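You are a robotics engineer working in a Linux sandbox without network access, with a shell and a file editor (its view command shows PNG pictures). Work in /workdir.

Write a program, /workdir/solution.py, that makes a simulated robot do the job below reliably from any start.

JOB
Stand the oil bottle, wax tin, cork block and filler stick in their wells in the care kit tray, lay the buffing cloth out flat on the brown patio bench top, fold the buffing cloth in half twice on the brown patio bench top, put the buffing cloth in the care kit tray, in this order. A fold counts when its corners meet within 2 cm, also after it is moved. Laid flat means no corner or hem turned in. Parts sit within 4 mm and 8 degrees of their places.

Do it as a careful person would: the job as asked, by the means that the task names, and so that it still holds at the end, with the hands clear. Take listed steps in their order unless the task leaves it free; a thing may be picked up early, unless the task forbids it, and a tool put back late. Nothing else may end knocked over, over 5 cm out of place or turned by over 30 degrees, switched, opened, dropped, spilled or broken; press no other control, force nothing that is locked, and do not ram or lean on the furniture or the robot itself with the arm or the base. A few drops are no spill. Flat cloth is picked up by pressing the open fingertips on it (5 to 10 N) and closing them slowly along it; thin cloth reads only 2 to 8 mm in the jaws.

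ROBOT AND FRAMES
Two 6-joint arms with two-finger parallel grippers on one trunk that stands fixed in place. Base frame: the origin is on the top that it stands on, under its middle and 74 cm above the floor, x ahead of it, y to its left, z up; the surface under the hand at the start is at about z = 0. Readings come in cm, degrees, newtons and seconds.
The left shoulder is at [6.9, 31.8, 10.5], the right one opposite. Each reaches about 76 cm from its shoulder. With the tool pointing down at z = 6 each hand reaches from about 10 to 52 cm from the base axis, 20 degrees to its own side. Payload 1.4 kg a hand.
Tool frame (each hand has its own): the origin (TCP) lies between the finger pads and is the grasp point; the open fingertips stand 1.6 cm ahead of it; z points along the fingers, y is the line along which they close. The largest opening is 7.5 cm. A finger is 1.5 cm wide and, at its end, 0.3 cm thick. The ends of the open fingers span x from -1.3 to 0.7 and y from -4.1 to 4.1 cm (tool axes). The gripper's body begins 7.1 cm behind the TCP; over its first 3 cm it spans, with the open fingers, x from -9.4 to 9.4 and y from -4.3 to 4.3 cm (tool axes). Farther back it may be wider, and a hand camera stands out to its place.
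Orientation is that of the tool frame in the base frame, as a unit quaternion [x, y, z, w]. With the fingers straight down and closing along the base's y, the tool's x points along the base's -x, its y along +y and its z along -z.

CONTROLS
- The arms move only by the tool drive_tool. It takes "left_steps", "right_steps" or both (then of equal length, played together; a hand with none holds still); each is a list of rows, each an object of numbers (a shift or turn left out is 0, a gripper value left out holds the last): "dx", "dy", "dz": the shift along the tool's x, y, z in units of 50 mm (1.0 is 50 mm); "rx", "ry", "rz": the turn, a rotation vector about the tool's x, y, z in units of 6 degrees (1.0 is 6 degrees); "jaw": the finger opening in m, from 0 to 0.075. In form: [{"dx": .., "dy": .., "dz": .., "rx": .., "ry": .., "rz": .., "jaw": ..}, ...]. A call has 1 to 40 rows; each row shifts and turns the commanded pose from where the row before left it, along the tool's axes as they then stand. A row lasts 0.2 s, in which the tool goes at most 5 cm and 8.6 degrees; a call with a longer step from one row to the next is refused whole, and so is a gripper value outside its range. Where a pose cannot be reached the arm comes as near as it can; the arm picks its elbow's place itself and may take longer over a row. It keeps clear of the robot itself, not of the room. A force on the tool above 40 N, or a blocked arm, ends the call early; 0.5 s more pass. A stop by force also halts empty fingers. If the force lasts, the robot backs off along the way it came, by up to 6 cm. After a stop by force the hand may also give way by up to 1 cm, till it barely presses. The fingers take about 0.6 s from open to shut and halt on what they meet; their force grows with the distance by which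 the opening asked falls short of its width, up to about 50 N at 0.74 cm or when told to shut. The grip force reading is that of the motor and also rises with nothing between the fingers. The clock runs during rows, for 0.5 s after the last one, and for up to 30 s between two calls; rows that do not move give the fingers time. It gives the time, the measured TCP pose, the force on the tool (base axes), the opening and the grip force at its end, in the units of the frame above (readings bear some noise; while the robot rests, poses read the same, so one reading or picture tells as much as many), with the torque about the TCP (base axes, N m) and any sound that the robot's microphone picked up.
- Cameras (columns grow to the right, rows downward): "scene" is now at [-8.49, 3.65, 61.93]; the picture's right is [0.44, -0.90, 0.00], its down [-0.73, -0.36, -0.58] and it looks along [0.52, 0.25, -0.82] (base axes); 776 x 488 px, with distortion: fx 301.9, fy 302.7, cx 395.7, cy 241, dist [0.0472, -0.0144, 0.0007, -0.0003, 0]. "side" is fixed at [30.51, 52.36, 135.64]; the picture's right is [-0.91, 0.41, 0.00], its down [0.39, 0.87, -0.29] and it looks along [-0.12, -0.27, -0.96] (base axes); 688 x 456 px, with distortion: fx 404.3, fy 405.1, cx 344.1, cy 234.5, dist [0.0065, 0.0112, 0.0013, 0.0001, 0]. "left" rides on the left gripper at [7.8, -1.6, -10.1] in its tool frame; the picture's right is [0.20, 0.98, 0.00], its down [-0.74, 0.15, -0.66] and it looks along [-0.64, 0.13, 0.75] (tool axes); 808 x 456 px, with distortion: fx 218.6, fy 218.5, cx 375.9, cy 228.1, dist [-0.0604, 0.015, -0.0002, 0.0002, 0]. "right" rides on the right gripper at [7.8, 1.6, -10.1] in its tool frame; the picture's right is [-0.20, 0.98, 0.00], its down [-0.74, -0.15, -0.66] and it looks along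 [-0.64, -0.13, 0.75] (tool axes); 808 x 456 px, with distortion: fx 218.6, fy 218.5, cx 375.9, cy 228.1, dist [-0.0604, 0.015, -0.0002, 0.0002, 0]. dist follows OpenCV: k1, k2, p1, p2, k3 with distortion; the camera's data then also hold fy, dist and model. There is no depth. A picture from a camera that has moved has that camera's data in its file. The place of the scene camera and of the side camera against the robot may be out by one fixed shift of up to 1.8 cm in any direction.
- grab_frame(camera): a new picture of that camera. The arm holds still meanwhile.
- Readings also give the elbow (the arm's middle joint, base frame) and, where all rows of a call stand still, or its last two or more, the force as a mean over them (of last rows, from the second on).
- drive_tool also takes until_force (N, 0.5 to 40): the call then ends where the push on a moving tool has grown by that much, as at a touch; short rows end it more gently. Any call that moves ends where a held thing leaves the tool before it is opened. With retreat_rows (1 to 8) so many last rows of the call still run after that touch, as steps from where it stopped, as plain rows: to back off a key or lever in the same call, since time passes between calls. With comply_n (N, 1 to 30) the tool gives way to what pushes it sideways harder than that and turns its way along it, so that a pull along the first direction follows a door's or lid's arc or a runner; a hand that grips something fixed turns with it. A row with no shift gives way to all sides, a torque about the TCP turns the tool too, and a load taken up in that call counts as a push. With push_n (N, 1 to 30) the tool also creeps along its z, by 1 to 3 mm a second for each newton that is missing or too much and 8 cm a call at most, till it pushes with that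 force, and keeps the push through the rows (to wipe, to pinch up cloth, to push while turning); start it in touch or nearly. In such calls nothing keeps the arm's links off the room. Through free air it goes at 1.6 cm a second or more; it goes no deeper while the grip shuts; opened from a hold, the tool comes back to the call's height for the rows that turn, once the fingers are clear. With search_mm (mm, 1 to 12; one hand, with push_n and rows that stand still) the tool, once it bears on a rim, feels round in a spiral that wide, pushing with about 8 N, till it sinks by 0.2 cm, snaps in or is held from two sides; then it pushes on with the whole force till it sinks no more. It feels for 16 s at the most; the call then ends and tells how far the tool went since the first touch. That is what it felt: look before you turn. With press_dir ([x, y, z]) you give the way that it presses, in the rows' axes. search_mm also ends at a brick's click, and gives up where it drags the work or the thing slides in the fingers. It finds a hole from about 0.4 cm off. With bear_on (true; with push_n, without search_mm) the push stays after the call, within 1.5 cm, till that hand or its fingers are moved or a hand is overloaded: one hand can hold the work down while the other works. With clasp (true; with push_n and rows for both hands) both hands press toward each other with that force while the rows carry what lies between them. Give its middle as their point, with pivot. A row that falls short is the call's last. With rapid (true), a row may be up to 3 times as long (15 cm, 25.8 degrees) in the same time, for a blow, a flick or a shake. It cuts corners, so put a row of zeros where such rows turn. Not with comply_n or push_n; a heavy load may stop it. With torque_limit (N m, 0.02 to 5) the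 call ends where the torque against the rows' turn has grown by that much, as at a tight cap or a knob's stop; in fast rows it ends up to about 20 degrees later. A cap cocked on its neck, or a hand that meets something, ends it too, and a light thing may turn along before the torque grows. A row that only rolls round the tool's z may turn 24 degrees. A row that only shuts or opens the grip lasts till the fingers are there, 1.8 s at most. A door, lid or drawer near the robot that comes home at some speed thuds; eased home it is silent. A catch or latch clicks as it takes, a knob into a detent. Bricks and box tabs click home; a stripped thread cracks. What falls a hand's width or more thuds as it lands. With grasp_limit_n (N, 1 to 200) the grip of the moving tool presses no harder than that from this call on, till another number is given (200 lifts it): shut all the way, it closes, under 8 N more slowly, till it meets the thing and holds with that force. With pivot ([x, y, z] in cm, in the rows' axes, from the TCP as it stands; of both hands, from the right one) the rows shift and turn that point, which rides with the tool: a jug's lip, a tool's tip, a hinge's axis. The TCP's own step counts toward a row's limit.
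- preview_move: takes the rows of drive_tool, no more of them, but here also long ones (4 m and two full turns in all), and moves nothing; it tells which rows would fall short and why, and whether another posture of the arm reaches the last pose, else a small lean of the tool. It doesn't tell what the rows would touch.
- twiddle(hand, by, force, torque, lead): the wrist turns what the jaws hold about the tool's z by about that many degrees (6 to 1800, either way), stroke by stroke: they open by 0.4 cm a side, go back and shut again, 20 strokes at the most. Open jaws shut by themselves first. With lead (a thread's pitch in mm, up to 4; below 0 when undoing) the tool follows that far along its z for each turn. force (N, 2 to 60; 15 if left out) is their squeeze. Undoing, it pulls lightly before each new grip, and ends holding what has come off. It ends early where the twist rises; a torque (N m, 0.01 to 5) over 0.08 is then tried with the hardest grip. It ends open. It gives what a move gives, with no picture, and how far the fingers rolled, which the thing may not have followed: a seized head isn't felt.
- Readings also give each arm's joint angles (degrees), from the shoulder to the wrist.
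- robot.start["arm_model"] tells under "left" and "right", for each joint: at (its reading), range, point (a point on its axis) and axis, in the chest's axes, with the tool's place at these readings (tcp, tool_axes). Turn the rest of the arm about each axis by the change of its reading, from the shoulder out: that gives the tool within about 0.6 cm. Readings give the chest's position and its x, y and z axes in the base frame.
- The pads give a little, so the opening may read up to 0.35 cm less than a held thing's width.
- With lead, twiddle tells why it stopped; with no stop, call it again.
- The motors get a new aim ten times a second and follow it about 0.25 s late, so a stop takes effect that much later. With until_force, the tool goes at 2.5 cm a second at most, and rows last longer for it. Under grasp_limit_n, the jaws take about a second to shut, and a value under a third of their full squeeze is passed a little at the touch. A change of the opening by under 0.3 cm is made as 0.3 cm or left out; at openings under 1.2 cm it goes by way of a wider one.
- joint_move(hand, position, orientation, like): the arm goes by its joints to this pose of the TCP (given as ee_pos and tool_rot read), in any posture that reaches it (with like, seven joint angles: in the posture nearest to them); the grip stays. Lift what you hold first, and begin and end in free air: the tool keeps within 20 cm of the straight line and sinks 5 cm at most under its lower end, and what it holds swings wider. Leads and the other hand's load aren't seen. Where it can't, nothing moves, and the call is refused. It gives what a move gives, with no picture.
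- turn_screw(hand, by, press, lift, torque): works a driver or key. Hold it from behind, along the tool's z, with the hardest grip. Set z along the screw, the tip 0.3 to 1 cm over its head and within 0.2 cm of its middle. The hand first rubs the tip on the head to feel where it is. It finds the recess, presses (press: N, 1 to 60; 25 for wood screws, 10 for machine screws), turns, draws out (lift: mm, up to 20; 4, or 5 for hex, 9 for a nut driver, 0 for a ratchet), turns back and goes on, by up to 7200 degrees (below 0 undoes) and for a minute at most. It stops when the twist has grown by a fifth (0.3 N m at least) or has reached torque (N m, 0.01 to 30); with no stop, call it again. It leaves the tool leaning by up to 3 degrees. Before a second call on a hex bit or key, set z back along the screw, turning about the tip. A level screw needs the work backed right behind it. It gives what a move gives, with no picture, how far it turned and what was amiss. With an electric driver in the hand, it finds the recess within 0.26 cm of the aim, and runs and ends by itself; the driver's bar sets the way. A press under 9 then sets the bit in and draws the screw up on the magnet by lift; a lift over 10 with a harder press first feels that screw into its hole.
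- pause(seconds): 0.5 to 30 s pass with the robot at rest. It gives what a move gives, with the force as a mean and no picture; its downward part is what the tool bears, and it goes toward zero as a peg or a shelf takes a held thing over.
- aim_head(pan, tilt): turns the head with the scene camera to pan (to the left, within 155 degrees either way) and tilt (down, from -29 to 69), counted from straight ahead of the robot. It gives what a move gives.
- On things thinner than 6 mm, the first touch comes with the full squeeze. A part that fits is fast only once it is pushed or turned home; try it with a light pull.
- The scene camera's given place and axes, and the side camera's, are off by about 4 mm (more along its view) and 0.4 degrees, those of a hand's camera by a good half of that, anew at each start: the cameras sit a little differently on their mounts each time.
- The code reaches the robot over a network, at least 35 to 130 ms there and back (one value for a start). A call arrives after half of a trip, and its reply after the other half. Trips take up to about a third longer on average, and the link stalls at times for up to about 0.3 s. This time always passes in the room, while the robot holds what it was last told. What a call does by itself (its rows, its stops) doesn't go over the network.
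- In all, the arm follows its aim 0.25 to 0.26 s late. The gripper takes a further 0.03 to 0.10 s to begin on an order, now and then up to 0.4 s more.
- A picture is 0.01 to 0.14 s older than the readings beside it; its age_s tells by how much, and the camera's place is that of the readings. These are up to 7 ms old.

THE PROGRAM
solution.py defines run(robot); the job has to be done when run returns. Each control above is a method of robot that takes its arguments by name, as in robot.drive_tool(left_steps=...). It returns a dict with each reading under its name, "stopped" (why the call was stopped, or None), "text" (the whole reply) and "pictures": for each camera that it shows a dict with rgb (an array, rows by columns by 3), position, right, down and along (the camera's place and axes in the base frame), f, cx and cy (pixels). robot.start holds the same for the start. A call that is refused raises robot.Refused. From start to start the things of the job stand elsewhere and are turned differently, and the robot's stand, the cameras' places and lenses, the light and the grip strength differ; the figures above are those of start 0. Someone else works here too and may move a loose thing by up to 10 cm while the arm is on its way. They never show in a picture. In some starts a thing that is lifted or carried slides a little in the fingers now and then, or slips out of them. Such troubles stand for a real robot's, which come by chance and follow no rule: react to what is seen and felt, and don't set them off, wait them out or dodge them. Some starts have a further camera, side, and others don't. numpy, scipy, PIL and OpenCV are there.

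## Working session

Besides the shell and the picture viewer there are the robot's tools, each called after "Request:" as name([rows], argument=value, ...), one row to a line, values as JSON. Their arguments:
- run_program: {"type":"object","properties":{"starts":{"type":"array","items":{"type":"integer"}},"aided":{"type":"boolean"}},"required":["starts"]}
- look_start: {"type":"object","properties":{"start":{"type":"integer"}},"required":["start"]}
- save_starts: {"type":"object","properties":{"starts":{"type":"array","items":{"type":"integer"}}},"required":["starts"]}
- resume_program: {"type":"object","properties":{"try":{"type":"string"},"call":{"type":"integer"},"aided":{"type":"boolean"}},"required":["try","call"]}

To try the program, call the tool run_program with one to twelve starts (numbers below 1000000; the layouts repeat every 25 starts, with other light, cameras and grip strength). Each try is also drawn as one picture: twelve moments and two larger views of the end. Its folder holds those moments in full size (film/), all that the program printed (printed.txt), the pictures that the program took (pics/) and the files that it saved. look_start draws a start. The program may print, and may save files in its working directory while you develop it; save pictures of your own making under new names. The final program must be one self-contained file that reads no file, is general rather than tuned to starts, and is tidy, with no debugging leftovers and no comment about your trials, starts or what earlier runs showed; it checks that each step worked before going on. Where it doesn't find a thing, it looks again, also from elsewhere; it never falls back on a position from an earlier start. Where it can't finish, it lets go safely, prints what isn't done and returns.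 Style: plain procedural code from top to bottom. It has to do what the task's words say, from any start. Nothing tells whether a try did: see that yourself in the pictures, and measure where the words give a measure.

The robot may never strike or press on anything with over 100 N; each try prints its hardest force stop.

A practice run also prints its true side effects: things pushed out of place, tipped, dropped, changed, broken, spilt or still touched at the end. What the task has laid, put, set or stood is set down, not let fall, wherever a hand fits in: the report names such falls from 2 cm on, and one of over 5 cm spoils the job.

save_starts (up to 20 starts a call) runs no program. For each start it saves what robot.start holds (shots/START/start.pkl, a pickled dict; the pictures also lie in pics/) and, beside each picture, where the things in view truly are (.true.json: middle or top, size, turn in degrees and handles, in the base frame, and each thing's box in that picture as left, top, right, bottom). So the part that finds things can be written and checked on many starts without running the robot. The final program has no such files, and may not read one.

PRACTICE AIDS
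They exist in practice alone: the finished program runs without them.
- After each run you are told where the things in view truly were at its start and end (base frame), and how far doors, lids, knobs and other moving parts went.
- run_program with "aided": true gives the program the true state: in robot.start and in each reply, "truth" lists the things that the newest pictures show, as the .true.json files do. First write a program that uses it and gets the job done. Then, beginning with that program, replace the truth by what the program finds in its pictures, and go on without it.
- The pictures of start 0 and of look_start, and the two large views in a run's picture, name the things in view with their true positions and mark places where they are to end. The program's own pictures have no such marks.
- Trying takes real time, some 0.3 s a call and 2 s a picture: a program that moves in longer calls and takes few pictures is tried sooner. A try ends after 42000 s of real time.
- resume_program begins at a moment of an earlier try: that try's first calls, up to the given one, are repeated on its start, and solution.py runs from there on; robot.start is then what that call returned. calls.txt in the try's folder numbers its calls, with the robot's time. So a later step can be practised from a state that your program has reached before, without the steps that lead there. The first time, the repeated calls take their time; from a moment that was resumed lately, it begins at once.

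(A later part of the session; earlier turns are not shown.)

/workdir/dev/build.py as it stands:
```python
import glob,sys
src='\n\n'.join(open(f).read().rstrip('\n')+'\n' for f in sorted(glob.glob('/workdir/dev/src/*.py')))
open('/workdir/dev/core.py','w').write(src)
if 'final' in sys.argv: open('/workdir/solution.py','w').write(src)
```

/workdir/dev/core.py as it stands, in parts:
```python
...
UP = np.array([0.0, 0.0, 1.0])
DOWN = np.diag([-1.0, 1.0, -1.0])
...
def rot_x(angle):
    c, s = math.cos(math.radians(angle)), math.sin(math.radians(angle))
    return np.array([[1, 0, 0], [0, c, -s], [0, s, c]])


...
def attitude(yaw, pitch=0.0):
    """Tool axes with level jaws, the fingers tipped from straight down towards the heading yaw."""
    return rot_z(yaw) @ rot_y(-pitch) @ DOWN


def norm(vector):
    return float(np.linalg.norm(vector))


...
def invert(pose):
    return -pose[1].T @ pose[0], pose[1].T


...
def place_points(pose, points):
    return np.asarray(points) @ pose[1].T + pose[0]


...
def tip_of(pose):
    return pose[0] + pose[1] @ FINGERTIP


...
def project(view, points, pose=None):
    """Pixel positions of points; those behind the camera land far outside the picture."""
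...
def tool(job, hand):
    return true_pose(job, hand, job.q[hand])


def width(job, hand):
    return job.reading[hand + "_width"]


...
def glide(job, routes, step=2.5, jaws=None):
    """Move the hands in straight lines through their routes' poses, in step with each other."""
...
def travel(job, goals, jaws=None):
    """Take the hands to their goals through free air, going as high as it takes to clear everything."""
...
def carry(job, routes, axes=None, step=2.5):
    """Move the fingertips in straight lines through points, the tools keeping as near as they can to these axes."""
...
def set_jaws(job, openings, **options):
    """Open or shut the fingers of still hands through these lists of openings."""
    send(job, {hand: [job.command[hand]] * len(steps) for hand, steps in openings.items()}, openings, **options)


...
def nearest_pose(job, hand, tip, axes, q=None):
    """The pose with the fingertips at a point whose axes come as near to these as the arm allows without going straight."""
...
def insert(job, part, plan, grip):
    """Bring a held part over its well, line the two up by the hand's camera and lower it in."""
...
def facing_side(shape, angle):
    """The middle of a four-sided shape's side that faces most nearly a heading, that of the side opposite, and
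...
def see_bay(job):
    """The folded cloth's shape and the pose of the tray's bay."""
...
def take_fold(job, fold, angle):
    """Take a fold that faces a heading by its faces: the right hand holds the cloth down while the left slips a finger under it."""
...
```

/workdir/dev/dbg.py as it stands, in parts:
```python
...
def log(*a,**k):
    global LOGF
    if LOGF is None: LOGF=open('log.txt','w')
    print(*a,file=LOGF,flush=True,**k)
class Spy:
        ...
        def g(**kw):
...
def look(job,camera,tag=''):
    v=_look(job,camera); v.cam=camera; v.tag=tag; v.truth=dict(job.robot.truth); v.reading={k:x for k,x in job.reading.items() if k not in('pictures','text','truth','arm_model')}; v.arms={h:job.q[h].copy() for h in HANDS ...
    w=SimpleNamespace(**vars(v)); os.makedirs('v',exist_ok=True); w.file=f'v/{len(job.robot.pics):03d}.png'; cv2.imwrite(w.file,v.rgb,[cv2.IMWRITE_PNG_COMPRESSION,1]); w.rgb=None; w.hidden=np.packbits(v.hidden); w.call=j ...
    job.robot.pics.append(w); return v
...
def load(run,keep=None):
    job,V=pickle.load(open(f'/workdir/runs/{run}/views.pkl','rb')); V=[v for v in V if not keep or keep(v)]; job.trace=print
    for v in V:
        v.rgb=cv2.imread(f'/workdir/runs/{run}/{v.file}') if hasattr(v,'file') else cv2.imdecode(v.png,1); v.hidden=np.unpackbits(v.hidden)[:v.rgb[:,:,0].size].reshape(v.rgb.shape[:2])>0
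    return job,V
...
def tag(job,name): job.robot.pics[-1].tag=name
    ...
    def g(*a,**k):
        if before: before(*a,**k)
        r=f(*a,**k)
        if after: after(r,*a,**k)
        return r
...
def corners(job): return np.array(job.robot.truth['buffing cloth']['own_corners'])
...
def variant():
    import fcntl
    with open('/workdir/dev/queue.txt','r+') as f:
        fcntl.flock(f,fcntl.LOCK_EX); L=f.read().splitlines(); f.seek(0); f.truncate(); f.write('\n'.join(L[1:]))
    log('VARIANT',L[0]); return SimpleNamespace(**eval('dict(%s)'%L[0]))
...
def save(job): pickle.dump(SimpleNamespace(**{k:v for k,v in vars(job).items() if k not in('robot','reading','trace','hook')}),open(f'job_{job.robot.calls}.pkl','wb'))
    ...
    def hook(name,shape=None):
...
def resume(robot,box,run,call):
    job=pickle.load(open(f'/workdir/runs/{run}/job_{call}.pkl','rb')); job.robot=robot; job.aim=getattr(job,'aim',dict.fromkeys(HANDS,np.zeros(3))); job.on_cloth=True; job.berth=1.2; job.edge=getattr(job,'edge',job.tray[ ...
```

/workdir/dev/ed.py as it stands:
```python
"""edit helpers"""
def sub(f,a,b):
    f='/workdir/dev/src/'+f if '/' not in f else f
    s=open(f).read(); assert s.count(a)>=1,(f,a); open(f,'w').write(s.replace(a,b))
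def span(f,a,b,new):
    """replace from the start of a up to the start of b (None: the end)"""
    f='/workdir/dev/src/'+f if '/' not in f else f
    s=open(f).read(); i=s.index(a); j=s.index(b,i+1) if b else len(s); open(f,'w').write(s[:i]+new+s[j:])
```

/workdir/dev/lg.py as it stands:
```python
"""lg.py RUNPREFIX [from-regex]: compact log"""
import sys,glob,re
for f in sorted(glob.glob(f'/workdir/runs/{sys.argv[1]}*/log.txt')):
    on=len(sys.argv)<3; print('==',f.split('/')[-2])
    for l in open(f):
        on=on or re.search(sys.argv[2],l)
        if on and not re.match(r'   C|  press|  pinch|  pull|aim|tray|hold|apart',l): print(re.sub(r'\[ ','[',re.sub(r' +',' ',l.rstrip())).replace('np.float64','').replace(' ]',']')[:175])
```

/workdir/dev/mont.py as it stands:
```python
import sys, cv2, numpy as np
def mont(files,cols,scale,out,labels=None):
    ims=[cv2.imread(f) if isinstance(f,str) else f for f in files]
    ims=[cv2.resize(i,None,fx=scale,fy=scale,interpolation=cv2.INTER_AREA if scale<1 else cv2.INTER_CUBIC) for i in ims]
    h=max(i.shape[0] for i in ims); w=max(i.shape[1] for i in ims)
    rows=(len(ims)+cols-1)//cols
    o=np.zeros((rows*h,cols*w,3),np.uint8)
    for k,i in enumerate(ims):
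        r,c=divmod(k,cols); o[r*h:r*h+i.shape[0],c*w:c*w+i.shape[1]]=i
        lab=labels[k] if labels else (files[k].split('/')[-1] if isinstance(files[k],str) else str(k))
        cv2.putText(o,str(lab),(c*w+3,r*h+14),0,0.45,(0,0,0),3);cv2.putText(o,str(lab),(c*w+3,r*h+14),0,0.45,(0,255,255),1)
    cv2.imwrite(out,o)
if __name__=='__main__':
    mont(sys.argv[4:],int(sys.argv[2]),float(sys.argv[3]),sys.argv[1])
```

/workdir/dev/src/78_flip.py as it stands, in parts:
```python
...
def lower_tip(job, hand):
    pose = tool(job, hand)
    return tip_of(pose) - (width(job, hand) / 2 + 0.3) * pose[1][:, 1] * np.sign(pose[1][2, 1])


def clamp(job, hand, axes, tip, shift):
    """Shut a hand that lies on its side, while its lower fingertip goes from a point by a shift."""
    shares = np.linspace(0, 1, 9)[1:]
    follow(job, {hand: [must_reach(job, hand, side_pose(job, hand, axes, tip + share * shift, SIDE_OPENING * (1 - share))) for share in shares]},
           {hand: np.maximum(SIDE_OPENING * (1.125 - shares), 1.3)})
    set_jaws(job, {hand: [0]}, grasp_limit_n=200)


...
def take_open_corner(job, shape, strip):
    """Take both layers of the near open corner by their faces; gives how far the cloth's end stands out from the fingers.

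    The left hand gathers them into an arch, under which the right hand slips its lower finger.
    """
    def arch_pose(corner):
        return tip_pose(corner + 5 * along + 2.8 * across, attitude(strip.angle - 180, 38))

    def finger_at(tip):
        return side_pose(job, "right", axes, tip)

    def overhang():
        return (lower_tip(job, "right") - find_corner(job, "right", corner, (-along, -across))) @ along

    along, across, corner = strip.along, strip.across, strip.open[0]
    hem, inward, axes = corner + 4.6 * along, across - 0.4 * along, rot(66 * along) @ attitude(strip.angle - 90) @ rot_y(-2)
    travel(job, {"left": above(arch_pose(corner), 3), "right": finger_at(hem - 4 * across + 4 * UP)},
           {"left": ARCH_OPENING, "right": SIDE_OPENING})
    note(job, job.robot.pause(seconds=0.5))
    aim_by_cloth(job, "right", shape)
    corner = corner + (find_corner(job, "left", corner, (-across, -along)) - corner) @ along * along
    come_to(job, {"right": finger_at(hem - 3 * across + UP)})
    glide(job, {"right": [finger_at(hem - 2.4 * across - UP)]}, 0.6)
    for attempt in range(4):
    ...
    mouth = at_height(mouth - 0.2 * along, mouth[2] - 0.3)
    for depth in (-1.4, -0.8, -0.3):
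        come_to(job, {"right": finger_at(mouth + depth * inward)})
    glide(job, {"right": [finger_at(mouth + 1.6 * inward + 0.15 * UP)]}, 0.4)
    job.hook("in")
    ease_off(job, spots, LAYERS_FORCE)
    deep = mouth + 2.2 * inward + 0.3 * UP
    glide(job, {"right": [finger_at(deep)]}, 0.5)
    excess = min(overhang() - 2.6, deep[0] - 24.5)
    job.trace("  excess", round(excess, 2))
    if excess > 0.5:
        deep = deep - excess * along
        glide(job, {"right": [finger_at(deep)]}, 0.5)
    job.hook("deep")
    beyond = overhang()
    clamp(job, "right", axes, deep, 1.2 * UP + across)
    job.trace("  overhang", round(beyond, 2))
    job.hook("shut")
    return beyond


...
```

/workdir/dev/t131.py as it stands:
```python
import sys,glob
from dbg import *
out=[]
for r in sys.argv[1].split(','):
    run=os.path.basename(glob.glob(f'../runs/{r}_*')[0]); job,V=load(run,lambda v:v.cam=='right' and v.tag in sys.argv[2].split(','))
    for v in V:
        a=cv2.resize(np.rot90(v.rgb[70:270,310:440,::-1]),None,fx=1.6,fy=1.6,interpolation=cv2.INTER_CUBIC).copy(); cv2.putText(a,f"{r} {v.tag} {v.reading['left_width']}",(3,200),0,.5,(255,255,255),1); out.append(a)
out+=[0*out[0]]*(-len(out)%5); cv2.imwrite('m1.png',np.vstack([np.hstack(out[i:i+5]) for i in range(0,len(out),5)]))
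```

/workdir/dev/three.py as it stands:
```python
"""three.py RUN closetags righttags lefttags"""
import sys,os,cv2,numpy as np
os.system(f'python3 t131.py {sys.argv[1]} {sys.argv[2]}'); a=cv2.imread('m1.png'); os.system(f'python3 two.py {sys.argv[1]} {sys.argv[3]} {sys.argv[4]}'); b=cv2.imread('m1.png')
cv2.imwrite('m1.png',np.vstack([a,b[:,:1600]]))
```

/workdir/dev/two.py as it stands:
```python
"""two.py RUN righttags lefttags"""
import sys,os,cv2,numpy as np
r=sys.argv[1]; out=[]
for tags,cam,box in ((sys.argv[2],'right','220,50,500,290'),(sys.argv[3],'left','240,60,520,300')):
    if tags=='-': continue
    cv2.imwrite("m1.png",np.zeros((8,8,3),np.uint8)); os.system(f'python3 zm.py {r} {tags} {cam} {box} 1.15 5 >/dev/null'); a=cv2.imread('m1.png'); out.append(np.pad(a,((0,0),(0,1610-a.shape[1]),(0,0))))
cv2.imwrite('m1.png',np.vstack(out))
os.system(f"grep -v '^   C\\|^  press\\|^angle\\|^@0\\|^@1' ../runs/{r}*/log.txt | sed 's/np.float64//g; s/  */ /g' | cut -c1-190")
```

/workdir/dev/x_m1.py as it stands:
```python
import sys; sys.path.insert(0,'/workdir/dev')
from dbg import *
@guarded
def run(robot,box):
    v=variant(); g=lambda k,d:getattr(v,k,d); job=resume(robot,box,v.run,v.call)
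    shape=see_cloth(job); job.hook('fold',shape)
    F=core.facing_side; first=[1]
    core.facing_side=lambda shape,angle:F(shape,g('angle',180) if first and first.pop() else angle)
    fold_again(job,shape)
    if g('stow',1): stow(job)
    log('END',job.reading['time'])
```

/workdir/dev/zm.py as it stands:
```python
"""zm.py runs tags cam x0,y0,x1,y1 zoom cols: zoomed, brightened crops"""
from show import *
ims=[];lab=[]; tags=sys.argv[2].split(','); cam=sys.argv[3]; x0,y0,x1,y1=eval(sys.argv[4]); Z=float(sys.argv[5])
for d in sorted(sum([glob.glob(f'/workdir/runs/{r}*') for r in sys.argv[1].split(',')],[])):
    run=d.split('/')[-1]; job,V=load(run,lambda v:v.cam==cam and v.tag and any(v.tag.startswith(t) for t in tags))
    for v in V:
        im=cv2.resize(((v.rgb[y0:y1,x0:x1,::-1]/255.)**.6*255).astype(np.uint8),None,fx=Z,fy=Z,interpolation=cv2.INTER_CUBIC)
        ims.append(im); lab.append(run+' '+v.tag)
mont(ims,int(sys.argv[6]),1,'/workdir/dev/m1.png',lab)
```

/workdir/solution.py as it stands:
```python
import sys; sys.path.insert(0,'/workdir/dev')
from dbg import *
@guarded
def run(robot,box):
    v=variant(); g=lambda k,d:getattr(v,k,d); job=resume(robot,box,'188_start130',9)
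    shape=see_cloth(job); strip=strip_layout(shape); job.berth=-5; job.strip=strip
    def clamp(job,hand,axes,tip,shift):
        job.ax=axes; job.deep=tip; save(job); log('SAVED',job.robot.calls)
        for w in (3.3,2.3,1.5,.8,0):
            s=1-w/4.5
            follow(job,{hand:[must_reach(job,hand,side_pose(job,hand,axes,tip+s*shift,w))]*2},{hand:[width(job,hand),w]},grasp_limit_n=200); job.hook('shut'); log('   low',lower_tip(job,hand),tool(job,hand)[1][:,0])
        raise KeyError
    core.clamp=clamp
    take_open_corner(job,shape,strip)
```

```bash
cd /workdir/dev; python3 lg.py 200 | grep -v "File\|\^\|call"; python3 zm.py 200 in,deep,shut right 230,130,450,290 2.4 3
```

```text
== 200_start130
VARIANT a=0
 edge 1 edge 13 edge 0 edge 13 corner left [0. 0.13]
 arch [1.16 -0.23 0.29] 0.56
# open B [56.7 -28.8 0.2] rel [-0.6 0.4 0.2] [-34.2 2.3 0.8] [-34.1 2.3 0.4] MAX 34.3 | held-tip [-4.1 1.6 -1.6] [-4. 1.6 -2.] z 2.6 w [4.38, 4.51]
# in B [56.7 -28.8 0.2] rel [-0.6 0.4 0.2] [-34.2 2.4 0.7] [-34.2 2.4 0.2] MAX 34.3 | held-tip [-5.5 -1.1 -1.6] [-5.5 -1.1 -2.1] z 2.5 w [4.65, 4.49]
 edge 10 edge 8 edge 13 edge 8 corner right [0.6 0.19]
 excess 2.37
# deep B [56.7 -28.8 0.2] rel [-0.6 0.4 0.2] [-35.4 2.9 0.5] [-35.2 2.8 0.2] MAX 35.5 | held-tip [-4. -2.4 -1.9] [-3.8 -2.5 -2.2] z 2.6 w [4.65, 4.53]
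 edge 6 edge 4 edge 13 edge 4 corner right [0.75 -0.2]
SAVED 27
# shut B [56.7 -28.8 0.2] rel [-0.6 0.4 0.2] [-35.4 2.9 0.7] [-35.3 2.9 0.4] MAX 35.5 | held-tip [-3.3 -2.5 -1.2] [-3.2 -2.5 -1.5] z 2.1 w [4.65, 3.31]
 low [24.54 -24.15 0.33] [-1. 0.09 -0.02]
# shut B [56.7 -28.8 0.2] rel [-0.6 0.4 0.2] [-35.2 2.8 1.1] [-35. 2.8 0.8] MAX 35.3 | held-tip [-3.2 -2.5 -0.8] [-3. -2.5 -1.1] z 2.1 w [4.65, 2.33]
 low [24.72 -24.05 0.78] [-1. 0.09 -0.02]
# shut B [56.7 -28.8 0.2] rel [-0.6 0.4 0.2] [-35.4 3.1 1.6] [-35.2 3. 1.2] MAX 35.6 | held-tip [-3.2 -2.4 -0.3] [-3. -2.5 -0.7] z 2.1 w [4.65, 1.51]
 low [24.48 -23.75 1.14] [-1. 0.08 -0.02]
# shut B [56.7 -28.8 0.2] rel [-0.6 0.4 0.2] [-35.1 2.9 1.5] [-34.9 2.8 1.2] MAX 35.3 | held-tip [-3.2 -2.4 0.] [-3. -2.5 -0.3] z 1.7 w [4.65, 0.84]
 low [24.8 -23.83 1.01] [-1. 0.09 -0.03]
# shut B [56.7 -28.8 0.2] rel [-0.6 0.4 0.2] [-35.3 3.1 2.] [-34.9 3.2 1.8] MAX 35.5 | held-tip [-3.4 -2.2 0.5] [-3. -2.1 0.3] z 1.7 w [4.65, 0.24]
 low [24.8 -23.65 1.32] [-1. 0.08 -0.04]
 try: f(Spy(robot),box)
 take_open_corner(job,shape,strip)
 clamp(job, "right", axes, deep, 1.2 * UP + across)
 raise KeyError
KeyError
```

View /workdir/dev/m1.png

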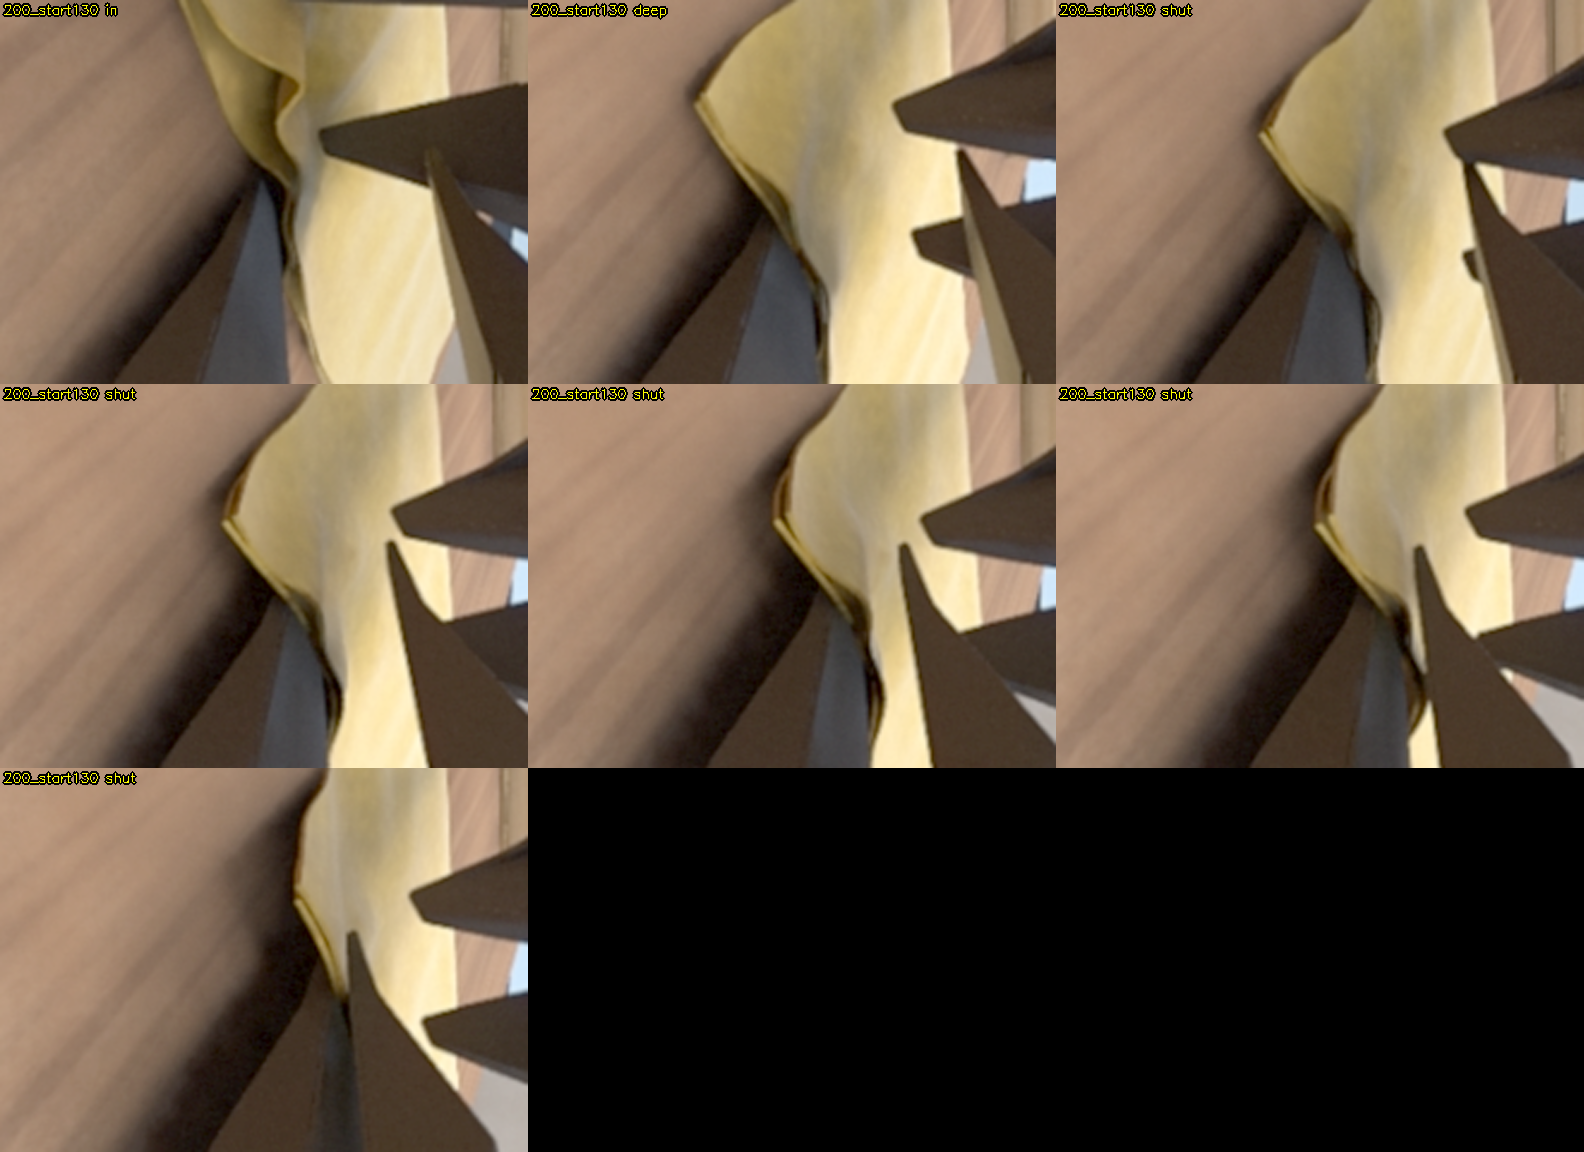

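```bash
cd /workdir/dev; python3 - <<'E'
from ed import *
f='78_flip.py'
sub(f,'corner + 5 * along + 2.8 * across','corner + 7 * along + 2.8 * across')
sub(f,'corner + 4.6 * along','corner + 6.6 * along')
span(f,'    excess = min(','    job.hook("deep")','''    excess = min(overhang() - 2.3, deep[0] - 24.5)
    job.trace("  excess", round(excess, 2))
    deep = deep - excess * along
    glide(job, {"right": [finger_at(deep)]}, 0.5)
''')
sub(f,'''    beyond = overhang()
    clamp(job, "right", axes, deep, 1.2 * UP + across)
    job.trace("  overhang", round(beyond, 2))
    job.hook("shut")
    return beyond
''','''    beyond = overhang() - lower_tip(job, "right") @ along
    clamp(job, "right", axes, deep, 1.2 * UP + across)
    beyond += lower_tip(job, "right") @ along
    job.trace("  overhang", round(beyond, 2))
    job.hook("shut")
    return beyond
''')
sub(f,"under which the right hand slips its lower finger.","under which the right hand slips its lower finger; sliding that\n    towards the corner takes out the slack.")
E
python3 build.py; cp x_m1.py ../solution.py; echo "run='188_start130',call=9,angle=90" > queue.txt
```

```text
(no output)
```

Request:
resume_program(try="188_start130", call=366, aided=true)

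```text
start 130: the program ran to its end; ended at 879 s after 103 calls; force stops 0; side effects: none; picture: runs/201_start130/film.png
truly, at the start (base frame, cm): worktop oil bottle middle [50.2, 34.7, 5.2], turned 119.0 degrees; wax tin middle [39.8, -10.5, 1.9], turned -20.0 degrees; cork block middle [54.2, 0.0, 1.9], turned 137.0 degrees; filler stick middle [59.3, 22.9, 3.4], turned 0.0 degrees; buffing cloth middle [9.4, 66.1, 2.1], its own corners [[22.5, 68.5, 0.4], [10.2, 70.7, 0.1], [-3.1, 69.0, 0.1], [5.3, 56.1, 0.1]], 20% lying open; brown patio bench top top [27.0, -15.0, 0.0], turned -90.0 degrees; care kit tray top [28.6, 17.0, 0.6], turned -90.0 degrees; care kit tray middle [32.5, 17.0, 1.8], turned 90.0 degrees
truly, at the end (base frame, cm): worktop oil bottle middle [44.7, 8.1, 5.8], turned 55.0 degrees; wax tin middle [44.5, 14.8, 2.5], turned -19.0 degrees; cork block middle [44.6, 21.9, 2.5], turned -90.0 degrees; filler stick middle [44.7, 26.8, 4.0], turned -13.0 degrees; buffing cloth middle [29.0, 16.7, 1.1], its own corners [[20.1, 9.2, 0.9], [21.2, 9.0, 0.9], [21.1, 7.0, 1.6], [20.5, 9.4, 1.1]], 26% lying open; brown patio bench top top [27.0, -15.0, 0.0], turned -90.0 degrees; care kit tray top [28.6, 17.0, 0.6], turned -90.0 degrees; care kit carton middle [4.5, -61.0, 5.5], turned 96.0 degrees
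```

```bash
cd /workdir/dev; python3 lg.py 201 | grep -v "File\|\^\| call [0-9]*$";  python3 three.py 201 open,in,deep,shut arc,swept,end lshut,swept,sshut,sin >/dev/null
```

```text
== 201_start130
VARIANT run='188_start130',call=9,angle=90
@0 fold call 1 t 704 open 0.51 cover 0.54 sides [35.8 17.8 36.5 17.9] gaps [0.2 0.3 0.5 0.5] pairs [0.4 0.6 34.8 35.1 35.3 35.6] w [0.0, 0.0]
 edge 0 edge 13 edge 0 edge 13 corner left [0. 0.48]
 arch [-0.1 -0.88 0.23] 0.51
# open B [56.8 -28.8 0.2] rel [-0.6 0.4 0.1] [-34. 1.8 0.2] [-33.8 1.7 0.] MAX 34.0 | held-tip [-5.8 1.2 -2.2] [-5.6 1.1 -2.4] z 2.6 w [4.67, 4.51]
# in B [56.8 -28.8 0.2] rel [-0.6 0.4 0.1] [-33.9 1.7 0.5] [-33.6 1.7 0.4] MAX 33.9 | held-tip [-5.3 -2. -1.9] [-5. -2. -2.] z 2.6 w [4.42, 4.51]
 edge 0 edge 9 edge 13 edge 8 corner right [-0.5 0.98]
 excess 3.07
# deep B [56.8 -28.8 0.2] rel [-0.6 0.4 0.1] [-35. 2. 0.5] [-34.6 1.9 0.2] MAX 35.1 | held-tip [-3.7 -2.8 -1.9] [-3.3 -2.9 -2.2] z 2.6 w [4.74, 4.53]
 edge 8 edge 3 edge 13 edge 3 corner right [0.07 0.83]
 overhang 2.93
# shut B [56.8 -28.8 0.2] rel [-0.6 0.4 0.1] [-35.5 2.8 2.1] [-35.1 2.8 1.9] MAX 35.7 | held-tip [-3.3 -2.4 0.8] [-2.9 -2.4 0.6] z 1.5 w [4.72, 0.24]
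 edge 13 edge 7 edge 13 edge 7 corner left [-1.16 0.6]
# lshut B [56.1 -28.2 0.2] rel [-0.6 0.4 0.1] [-34.8 2.4 2.4] [-34.5 2.3 2.] MAX 35.0 | held-tip [-3.3 -2.2 1.1] [-3. -2.3 0.7] z 1.5 w [0.27, 0.24]
# arc B [53. -29.6 0.2] rel [-0.6 0.4 0.2] [-18. 3.9 15.] [-18.2 3.9 14.9] MAX 23.8 | held-tip [0. -1.4 4.3] [-0.2 -1.4 4.2] z 10.9 w [0.26, 0.24]
 edge 12 edge 0 edge 12 edge 0 corner left [-0.72 -0.]
 edge 13 edge 13 edge 13 edge 13 corner right [-1.33 1.71]
# arc B [53. -29.6 0.2] rel [-0.6 0.4 0.2] [-4.4 1.9 9.6] [-4.6 2.3 9.8] MAX 11.1 | held-tip [2.8 -0.9 3.4] [2.6 -0.5 3.6] z 6.4 w [0.26, 0.24]
 edge 12 edge 13 edge 13 edge 13 corner left [-0.07 -1.36]
 edge 12 edge 13 edge 13 edge 13 corner right [0.63 -1.21]
# arc B [53. -29.6 0.2] rel [-0.6 0.4 0.1] [-0.8 1.3 4.4] [-0.9 1.7 4.6] MAX 5.0 | held-tip [3.1 -0.8 3.] [3. -0.4 3.2] z 1.6 w [0.26, 0.24]
# swept B [53.1 -29.6 0.2] rel [-0.6 0.4 0.1] [-0.8 1.1 4.3] [-0.9 1.6 4.6] MAX 5.0 | held-tip [3.1 -1. 2.9] [3. -0.5 3.2] z 1.6 w [1.54, 0.24]
# end B [53.1 -29.6 0.1] rel [-0.6 0.3 0.2] [-0.4 -0.7 0.2] [-0.4 -0.1 0.5] MAX 1.0 | held-tip [4.1 3.1 -6.8] [4.1 3.7 -6.5] z 7.1 w [1.54, 1.44]
@1 fold call 62 t 787 open 0.26 cover 0.27 sides [16.9 18.8 17.6 19.1] gaps [0.9 0.3 0.7 0.6] pairs [0.5 0.6 0.7 0.7 0.8 1.] w [1.54, 1.44]
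@2 stow call 64 t 789 open 0.26 cover 0.25 sides [15.9 18.4 17.2 18.4] gaps [0.4 0.2 0.7 0.8] pairs [0.5 0.6 0.7 0.7 0.8 1.] w [1.54, 1.44]
 in bay 0.0 [6.88 -47.48 0.] [24.65 -28.65 0.]
@3 stow call 72 t 811 open 0.27 cover 0.25 sides [17.3 17.3 18.6 16.2] gaps [0.1 0.2 0.7 0.7] pairs [0.5 0.6 0.7 0.8 0.9 1.] w [1.54, 7.48]
 in bay 0.0 [-8.94 -52.7 0.] [13.87 -30.68 0.]
@4 stow call 80 t 828 open 0.27 cover 0.25 sides [17. 17.3 18.5 16.6] gaps [0.3 0.3 0.8 0.6] pairs [0.5 0.7 0.8 0.8 1. 1.] w [1.54, 7.48]
 in bay 0.0 [-9.12 -50.28 0.] [9.26 -32.51 0.]
 edge 13 edge 0 edge 13 edge 13 corner left [-0.95 -0.91]
@5 sshut call 94 t 858 open 0.25 pairs [0.5 0.7 0.8 0.8 1. 1.] w [0.43, 7.48]
@6 sin call 101 t 875 open 0.26 pairs [0.5 0.8 1.1 2.1 2.5 2.5] w [2.16, 7.48]
@7 stow call 103 t 879 open 0.26 cover 0.26 sides [17.5 18.1 18.2 17.4] gaps [0.7 0.6 1.6 0.8] pairs [0.5 0.8 1.1 2.1 2.5 2.5] w [2.16, 7.48]
 in bay 1.0 [-8.42 -9.71 0.] [10.4 8.7 0.]
END 878.6
```

View /workdir/dev/m1.png

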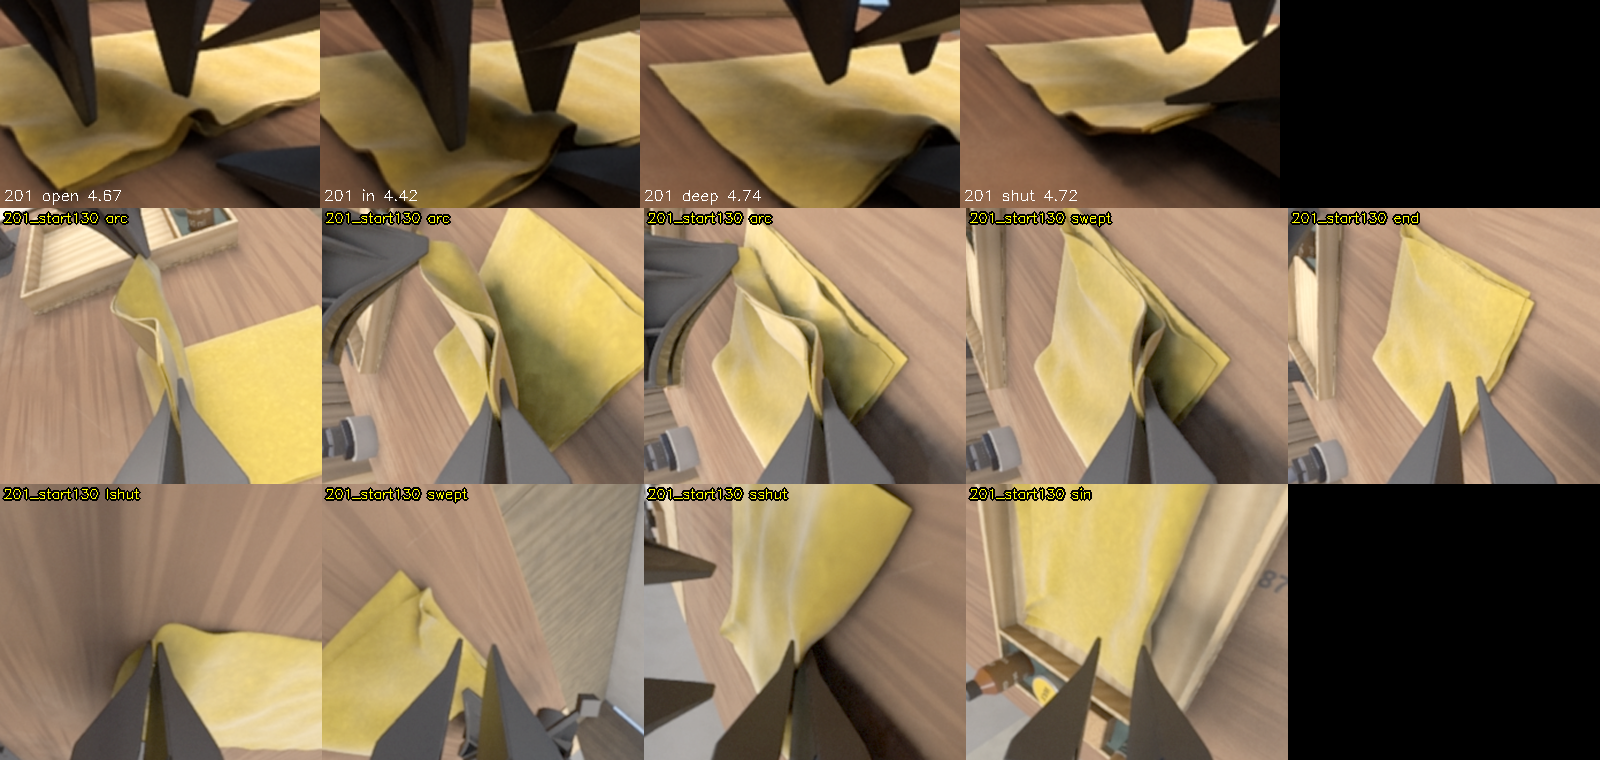

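```bash
cd /workdir/dev; grep -A1 "^@[3-7]" ../runs/201_start130/log.txt | grep "  C"; grep -E "^(shut|up|over|held|in) " ../runs/198_start130/log.txt; ls ../runs/201_start130/film; python3 - <<'E'
from show import *
job,V=load('201_start130',lambda v:v.tag and v.tag[:3] in('sto','sin','ssh'))
ims=[];lab=[]
for v in V[2:]:
    C=np.array(v.truth['buffing cloth']['own_corners']); c=project(v,C.mean(0)+(8,8,0)).astype(int) if v.cam=='scene' else np.array([380,200]); r=90 if v.cam=='scene' else 200
    im=v.rgb[max(0,c[1]-r):c[1]+r,max(0,c[0]-r):c[0]+r,::-1]; ims.append(cv2.resize(im,(520,520),interpolation=cv2.INTER_CUBIC)); lab.append(v.tag)
mont(ims,3,1,'m1.png',lab)
E
```

```text
   C [[27.0, -36.3, 0.3], [27.8, -35.7, 0.3], [27.8, -36.3, 0.1], [27.1, -35.8, 0.5]]
   C [[20.0, -33.0, 0.3], [21.0, -32.8, 0.3], [20.7, -33.4, 0.1], [20.2, -32.6, 0.5]]
   C [[19.9, -33.2, 0.3], [20.9, -33.0, 0.3], [20.6, -33.6, 0.1], [20.1, -32.8, 0.5]]
   C [[20.1, 9.2, 0.9], [21.2, 9.0, 0.9], [21.1, 7.0, 1.6], [20.5, 9.4, 1.1]]
   C [[20.1, 9.2, 0.9], [21.2, 9.0, 0.9], [21.1, 7.0, 1.6], [20.5, 9.4, 1.1]]
shut [ 0.06 -3.17  1.1 ] w 0.79 [-1.3, 0.1, 2.9] B [ 20.6 -33.4   0.1] [0.4 0.6 0.2] [0.6 0.9 0.4] [2.1 0.9 0.7] MAX 2.4
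up [-0.34 17.99  5.2 ] w 0.42 [5.0, -3.0, -1.1] B [ 20.4 -11.1   0.1] [0.4 0.5 0.2] [0.6 0.7 0.4] [2.2 0.8 0.7] MAX 2.4
over [-0.51 30.05  3.12] w 0.42 [0.9, -1.3, 2.3] B [20.1  1.9  0.1] [0.3 0.1 0.3] [ 0.6 -0.4  0.9] [ 1.8 -0.4  1.4] MAX 2.3
held [-0.39 40.27  1.8 ] w 0.43 [2.8, -0.2, -0.2] B [20.3  9.4  0.7] [0.3 0.1 0.2] [0.5 0.2 0.4] [2.  0.2 0.6] MAX 2.1
in [-0.46 42.81  8.72] w 2.23 [1.7, -0.9, -4.3] B [20.3  9.4  0.7] [0.3 0.  0.2] [0.5 0.1 0.4] [2.  0.2 0.6] MAX 2.1
00_704s.png
01_704s.png
02_705s.png
03_744s.png
04_787s.png
05_787s.png
06_811s.png
07_828s.png
08_858s.png
09_875s.png
10_879s.png
11_879s.png
```

View /workdir/dev/m1.png

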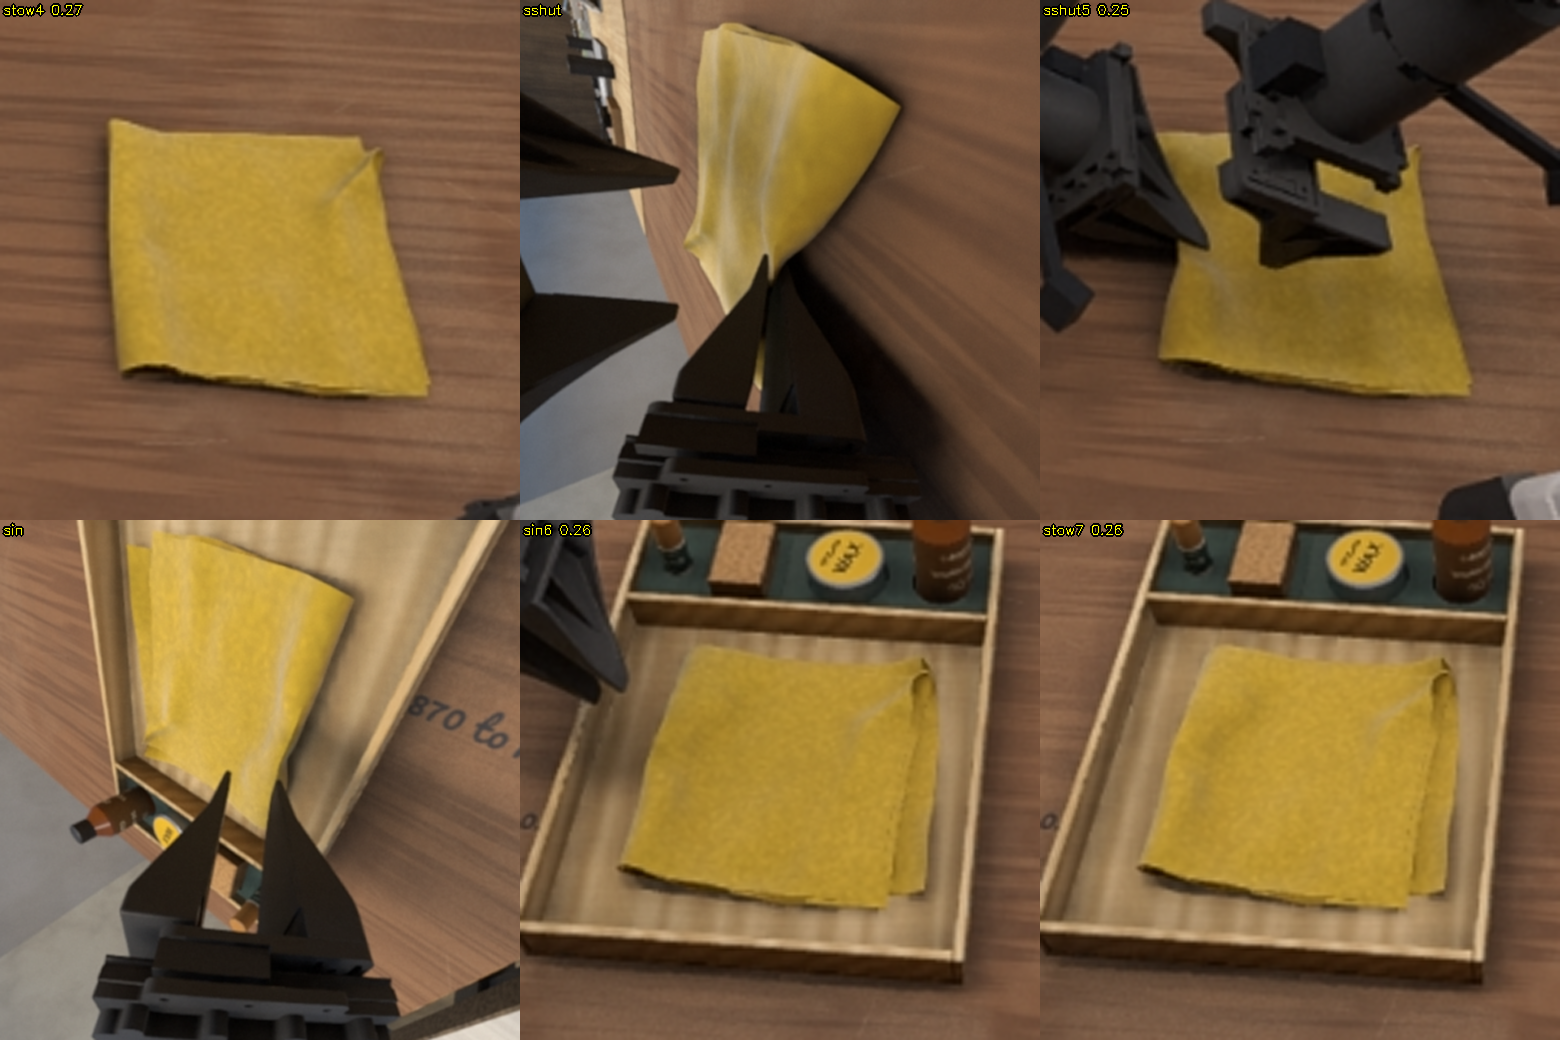

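```bash
cd /workdir/dev; cat > x_s4.py <<'E'
import sys; sys.path.insert(0,'/workdir/dev')
from dbg import *
@guarded
def run(robot,box):
    v=variant(); g=lambda k,d:getattr(v,k,d); job=resume(robot,box,g('run','201_start130'),g('call',80))
    shape,bay=see_bay(job); fold,hems,angle=facing_side(shape,90); o=np.argsort(corners(job)[:,2]); job.berth=-5
    def see(tag): look(job,'left',tag); look(job,'right',tag); C=corners(job); log(tag,tip_of(tool(job,'left')).round(1),'w',width(job,'left'),job.reading['left_force'],'B',C[o[0]],*((C[o]-C[o[0]])[1:]).round(1),'MAX %.1f'%max(norm(a-b) for a in C for b in C))
    take_fold(job,fold,angle)
    travel(job,{'right':nearest_pose(job,'right',np.array([15,-8,9.]),attitude(75,35))})
    job.o=o; job.bay=bay; save(job); log('SAVED',robot.calls); see('s')
    (x,y,_),wall=place_points(invert(bay),tip_of(tool(job,'left'))),-12.8
    for tilt,p in [(45,(x,y+3,3)),(45,(0,wall-3,5.5)),(45,(0,wall+4,5.5)),(45,(0,wall+9,3.5)),(40,(0,-1,3.2)),(38,(0,1.5,3)),(35,(0,3.5,2.7)),(35,(0,5.4,2.5)),(35,(0,6.5,1.8))]:
        carry(job,{'left':place_points(bay,[p])},{'left':bay[1]@rot_x(-tilt)@DOWN},2); see('s')
    set_jaws(job,{'left':[2.2]}); carry(job,{'left':place_points(bay,[(0,8.5,4.5),(0,8.5,9)])},None,1); see('s')
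E
cp x_s4.py ../solution.py; echo "a=0" > queue.txt
```

```text
(no output)
```

Request:
resume_program(try="201_start130", call=446, aided=true)

```text
start 130: the program ran to its end; ended at 891 s after 50 calls; force stops 0; side effects: none; picture: runs/202_start130/film.png
truly, at the start (base frame, cm): worktop oil bottle middle [50.2, 34.7, 5.2], turned 119.0 degrees; wax tin middle [39.8, -10.5, 1.9], turned -20.0 degrees; cork block middle [54.2, 0.0, 1.9], turned 137.0 degrees; filler stick middle [59.3, 22.9, 3.4], turned 0.0 degrees; buffing cloth middle [9.4, 66.1, 2.1], its own corners [[22.5, 68.5, 0.4], [10.2, 70.7, 0.1], [-3.1, 69.0, 0.1], [5.3, 56.1, 0.1]], 20% lying open; brown patio bench top top [27.0, -15.0, 0.0], turned -90.0 degrees; care kit tray top [28.6, 17.0, 0.6], turned -90.0 degrees; care kit tray middle [32.5, 17.0, 1.8], turned 90.0 degrees
truly, at the end (base frame, cm): worktop oil bottle middle [44.7, 8.1, 5.8], turned 55.0 degrees; wax tin middle [44.5, 14.8, 2.5], turned -19.0 degrees; cork block middle [44.6, 21.9, 2.5], turned -90.0 degrees; filler stick middle [44.7, 26.8, 4.0], turned -13.0 degrees; buffing cloth middle [28.6, 17.4, 1.0], its own corners [[19.4, 9.5, 0.9], [20.5, 9.3, 0.9], [20.3, 9.1, 0.7], [19.8, 9.8, 1.1]], 26% lying open; brown patio bench top top [27.0, -15.0, 0.0], turned -90.0 degrees; care kit tray top [28.6, 17.0, 0.6], turned -90.0 degrees; care kit tray middle [32.5, 17.0, 1.8], turned 90.0 degrees
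```

```bash
cd /workdir/dev; python3 lg.py 202 | grep -v "File\|\^\| call [0-9]*$";  python3 zm.py 202 s right 200,0,700,300 1.05 3
```

```text
== 202_start130
VARIANT a=0
@0 stow call 1 t 828 open 0.27 cover 0.25 sides [17. 17.3 18.5 16.6] gaps [0.3 0.3 0.8 0.6] pairs [0.5 0.7 0.8 0.8 1. 1.] w [1.54, 7.48]
 edge 13 edge 0 edge 13 edge 13 corner left [-0.89 -0.85]
@1 sshut call 15 t 858 open 0.26 pairs [0.5 0.7 0.8 0.9 1. 1.] w [0.73, 7.48]
SAVED 17
s [29.1 -19.9 1.] w 0.73 [-1.1, 0.0, 1.8] B [20.7 -33.4 0.1] [-0.8 0.4 0.2] [0.2 0.6 0.2] [-0.5 0.8 0.4] MAX 1.0
s [29. -17.1 2.4] w 0.46 [-0.2, 0.7, -3.3] B [20.6 -30.2 0.1] [-0.7 0.4 0.2] [0.3 0.6 0.2] [-0.4 0.8 0.4] MAX 1.0
s [29.2 1. 5.1] w 0.46 [4.8, -3.5, 0.1] B [20.7 -11.3 0.1] [-0.7 0.4 0.2] [0.3 0.6 0.2] [-0.4 0.8 0.4] MAX 1.0
s [29.1 8.1 5.2] w 0.46 [4.1, -2.3, -2.2] B [20.7 -4.5 0.1] [-0.8 0.3 0.2] [0.3 0.5 0.2] [-0.4 0.6 0.4] MAX 1.1
s [29.1 13. 3.] w 0.46 [-0.2, -1.9, 2.6] B [20.4 1.9 0.1] [-0.8 -0.4 1.1] [0.4 0.3 0.4] [-0.6 0. 1.9] MAX 2.0
s [29. 15.6 3.] w 0.46 [0.3, -1.1, -3.2] B [20. 4.9 3.6] [-0.9 0.2 0.1] [0.3 0.1 0.] [-0.4 0.3 0.4] MAX 1.2
s [29.1 18.1 2.7] w 0.46 [-3.5, -1.9, -0.9] B [20.1 4.9 1.2] [-0.8 0.3 0.2] [0.3 0.1 0.2] [-0.4 0.6 0.3] MAX 1.1
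s [29.1 20.1 2.7] w 0.46 [-0.9, -1.6, -2.6] B [20.2 6.7 0.7] [-0.9 0.4 0.2] [0.3 0.2 0.2] [-0.5 0.7 0.4] MAX 1.2
s [29. 21.9 2.3] w 0.46 [-4.6, -2.9, -1.5] B [20.3 8.3 0.7] [-0.9 0.4 0.2] [0.2 0.2 0.2] [-0.5 0.7 0.4] MAX 1.1
s [29.1 23. 1.7] w 0.48 [-5.2, -1.9, 0.5] B [20.3 9.1 0.7] [-0.9 0.4 0.2] [0.2 0.2 0.2] [-0.5 0.7 0.4] MAX 1.1
s [29. 25.2 8.7] w 2.17 [-0.2, -0.2, -3.2] B [20.3 9.1 0.7] [-0.9 0.4 0.2] [0.2 0.2 0.2] [-0.5 0.7 0.4] MAX 1.1
```

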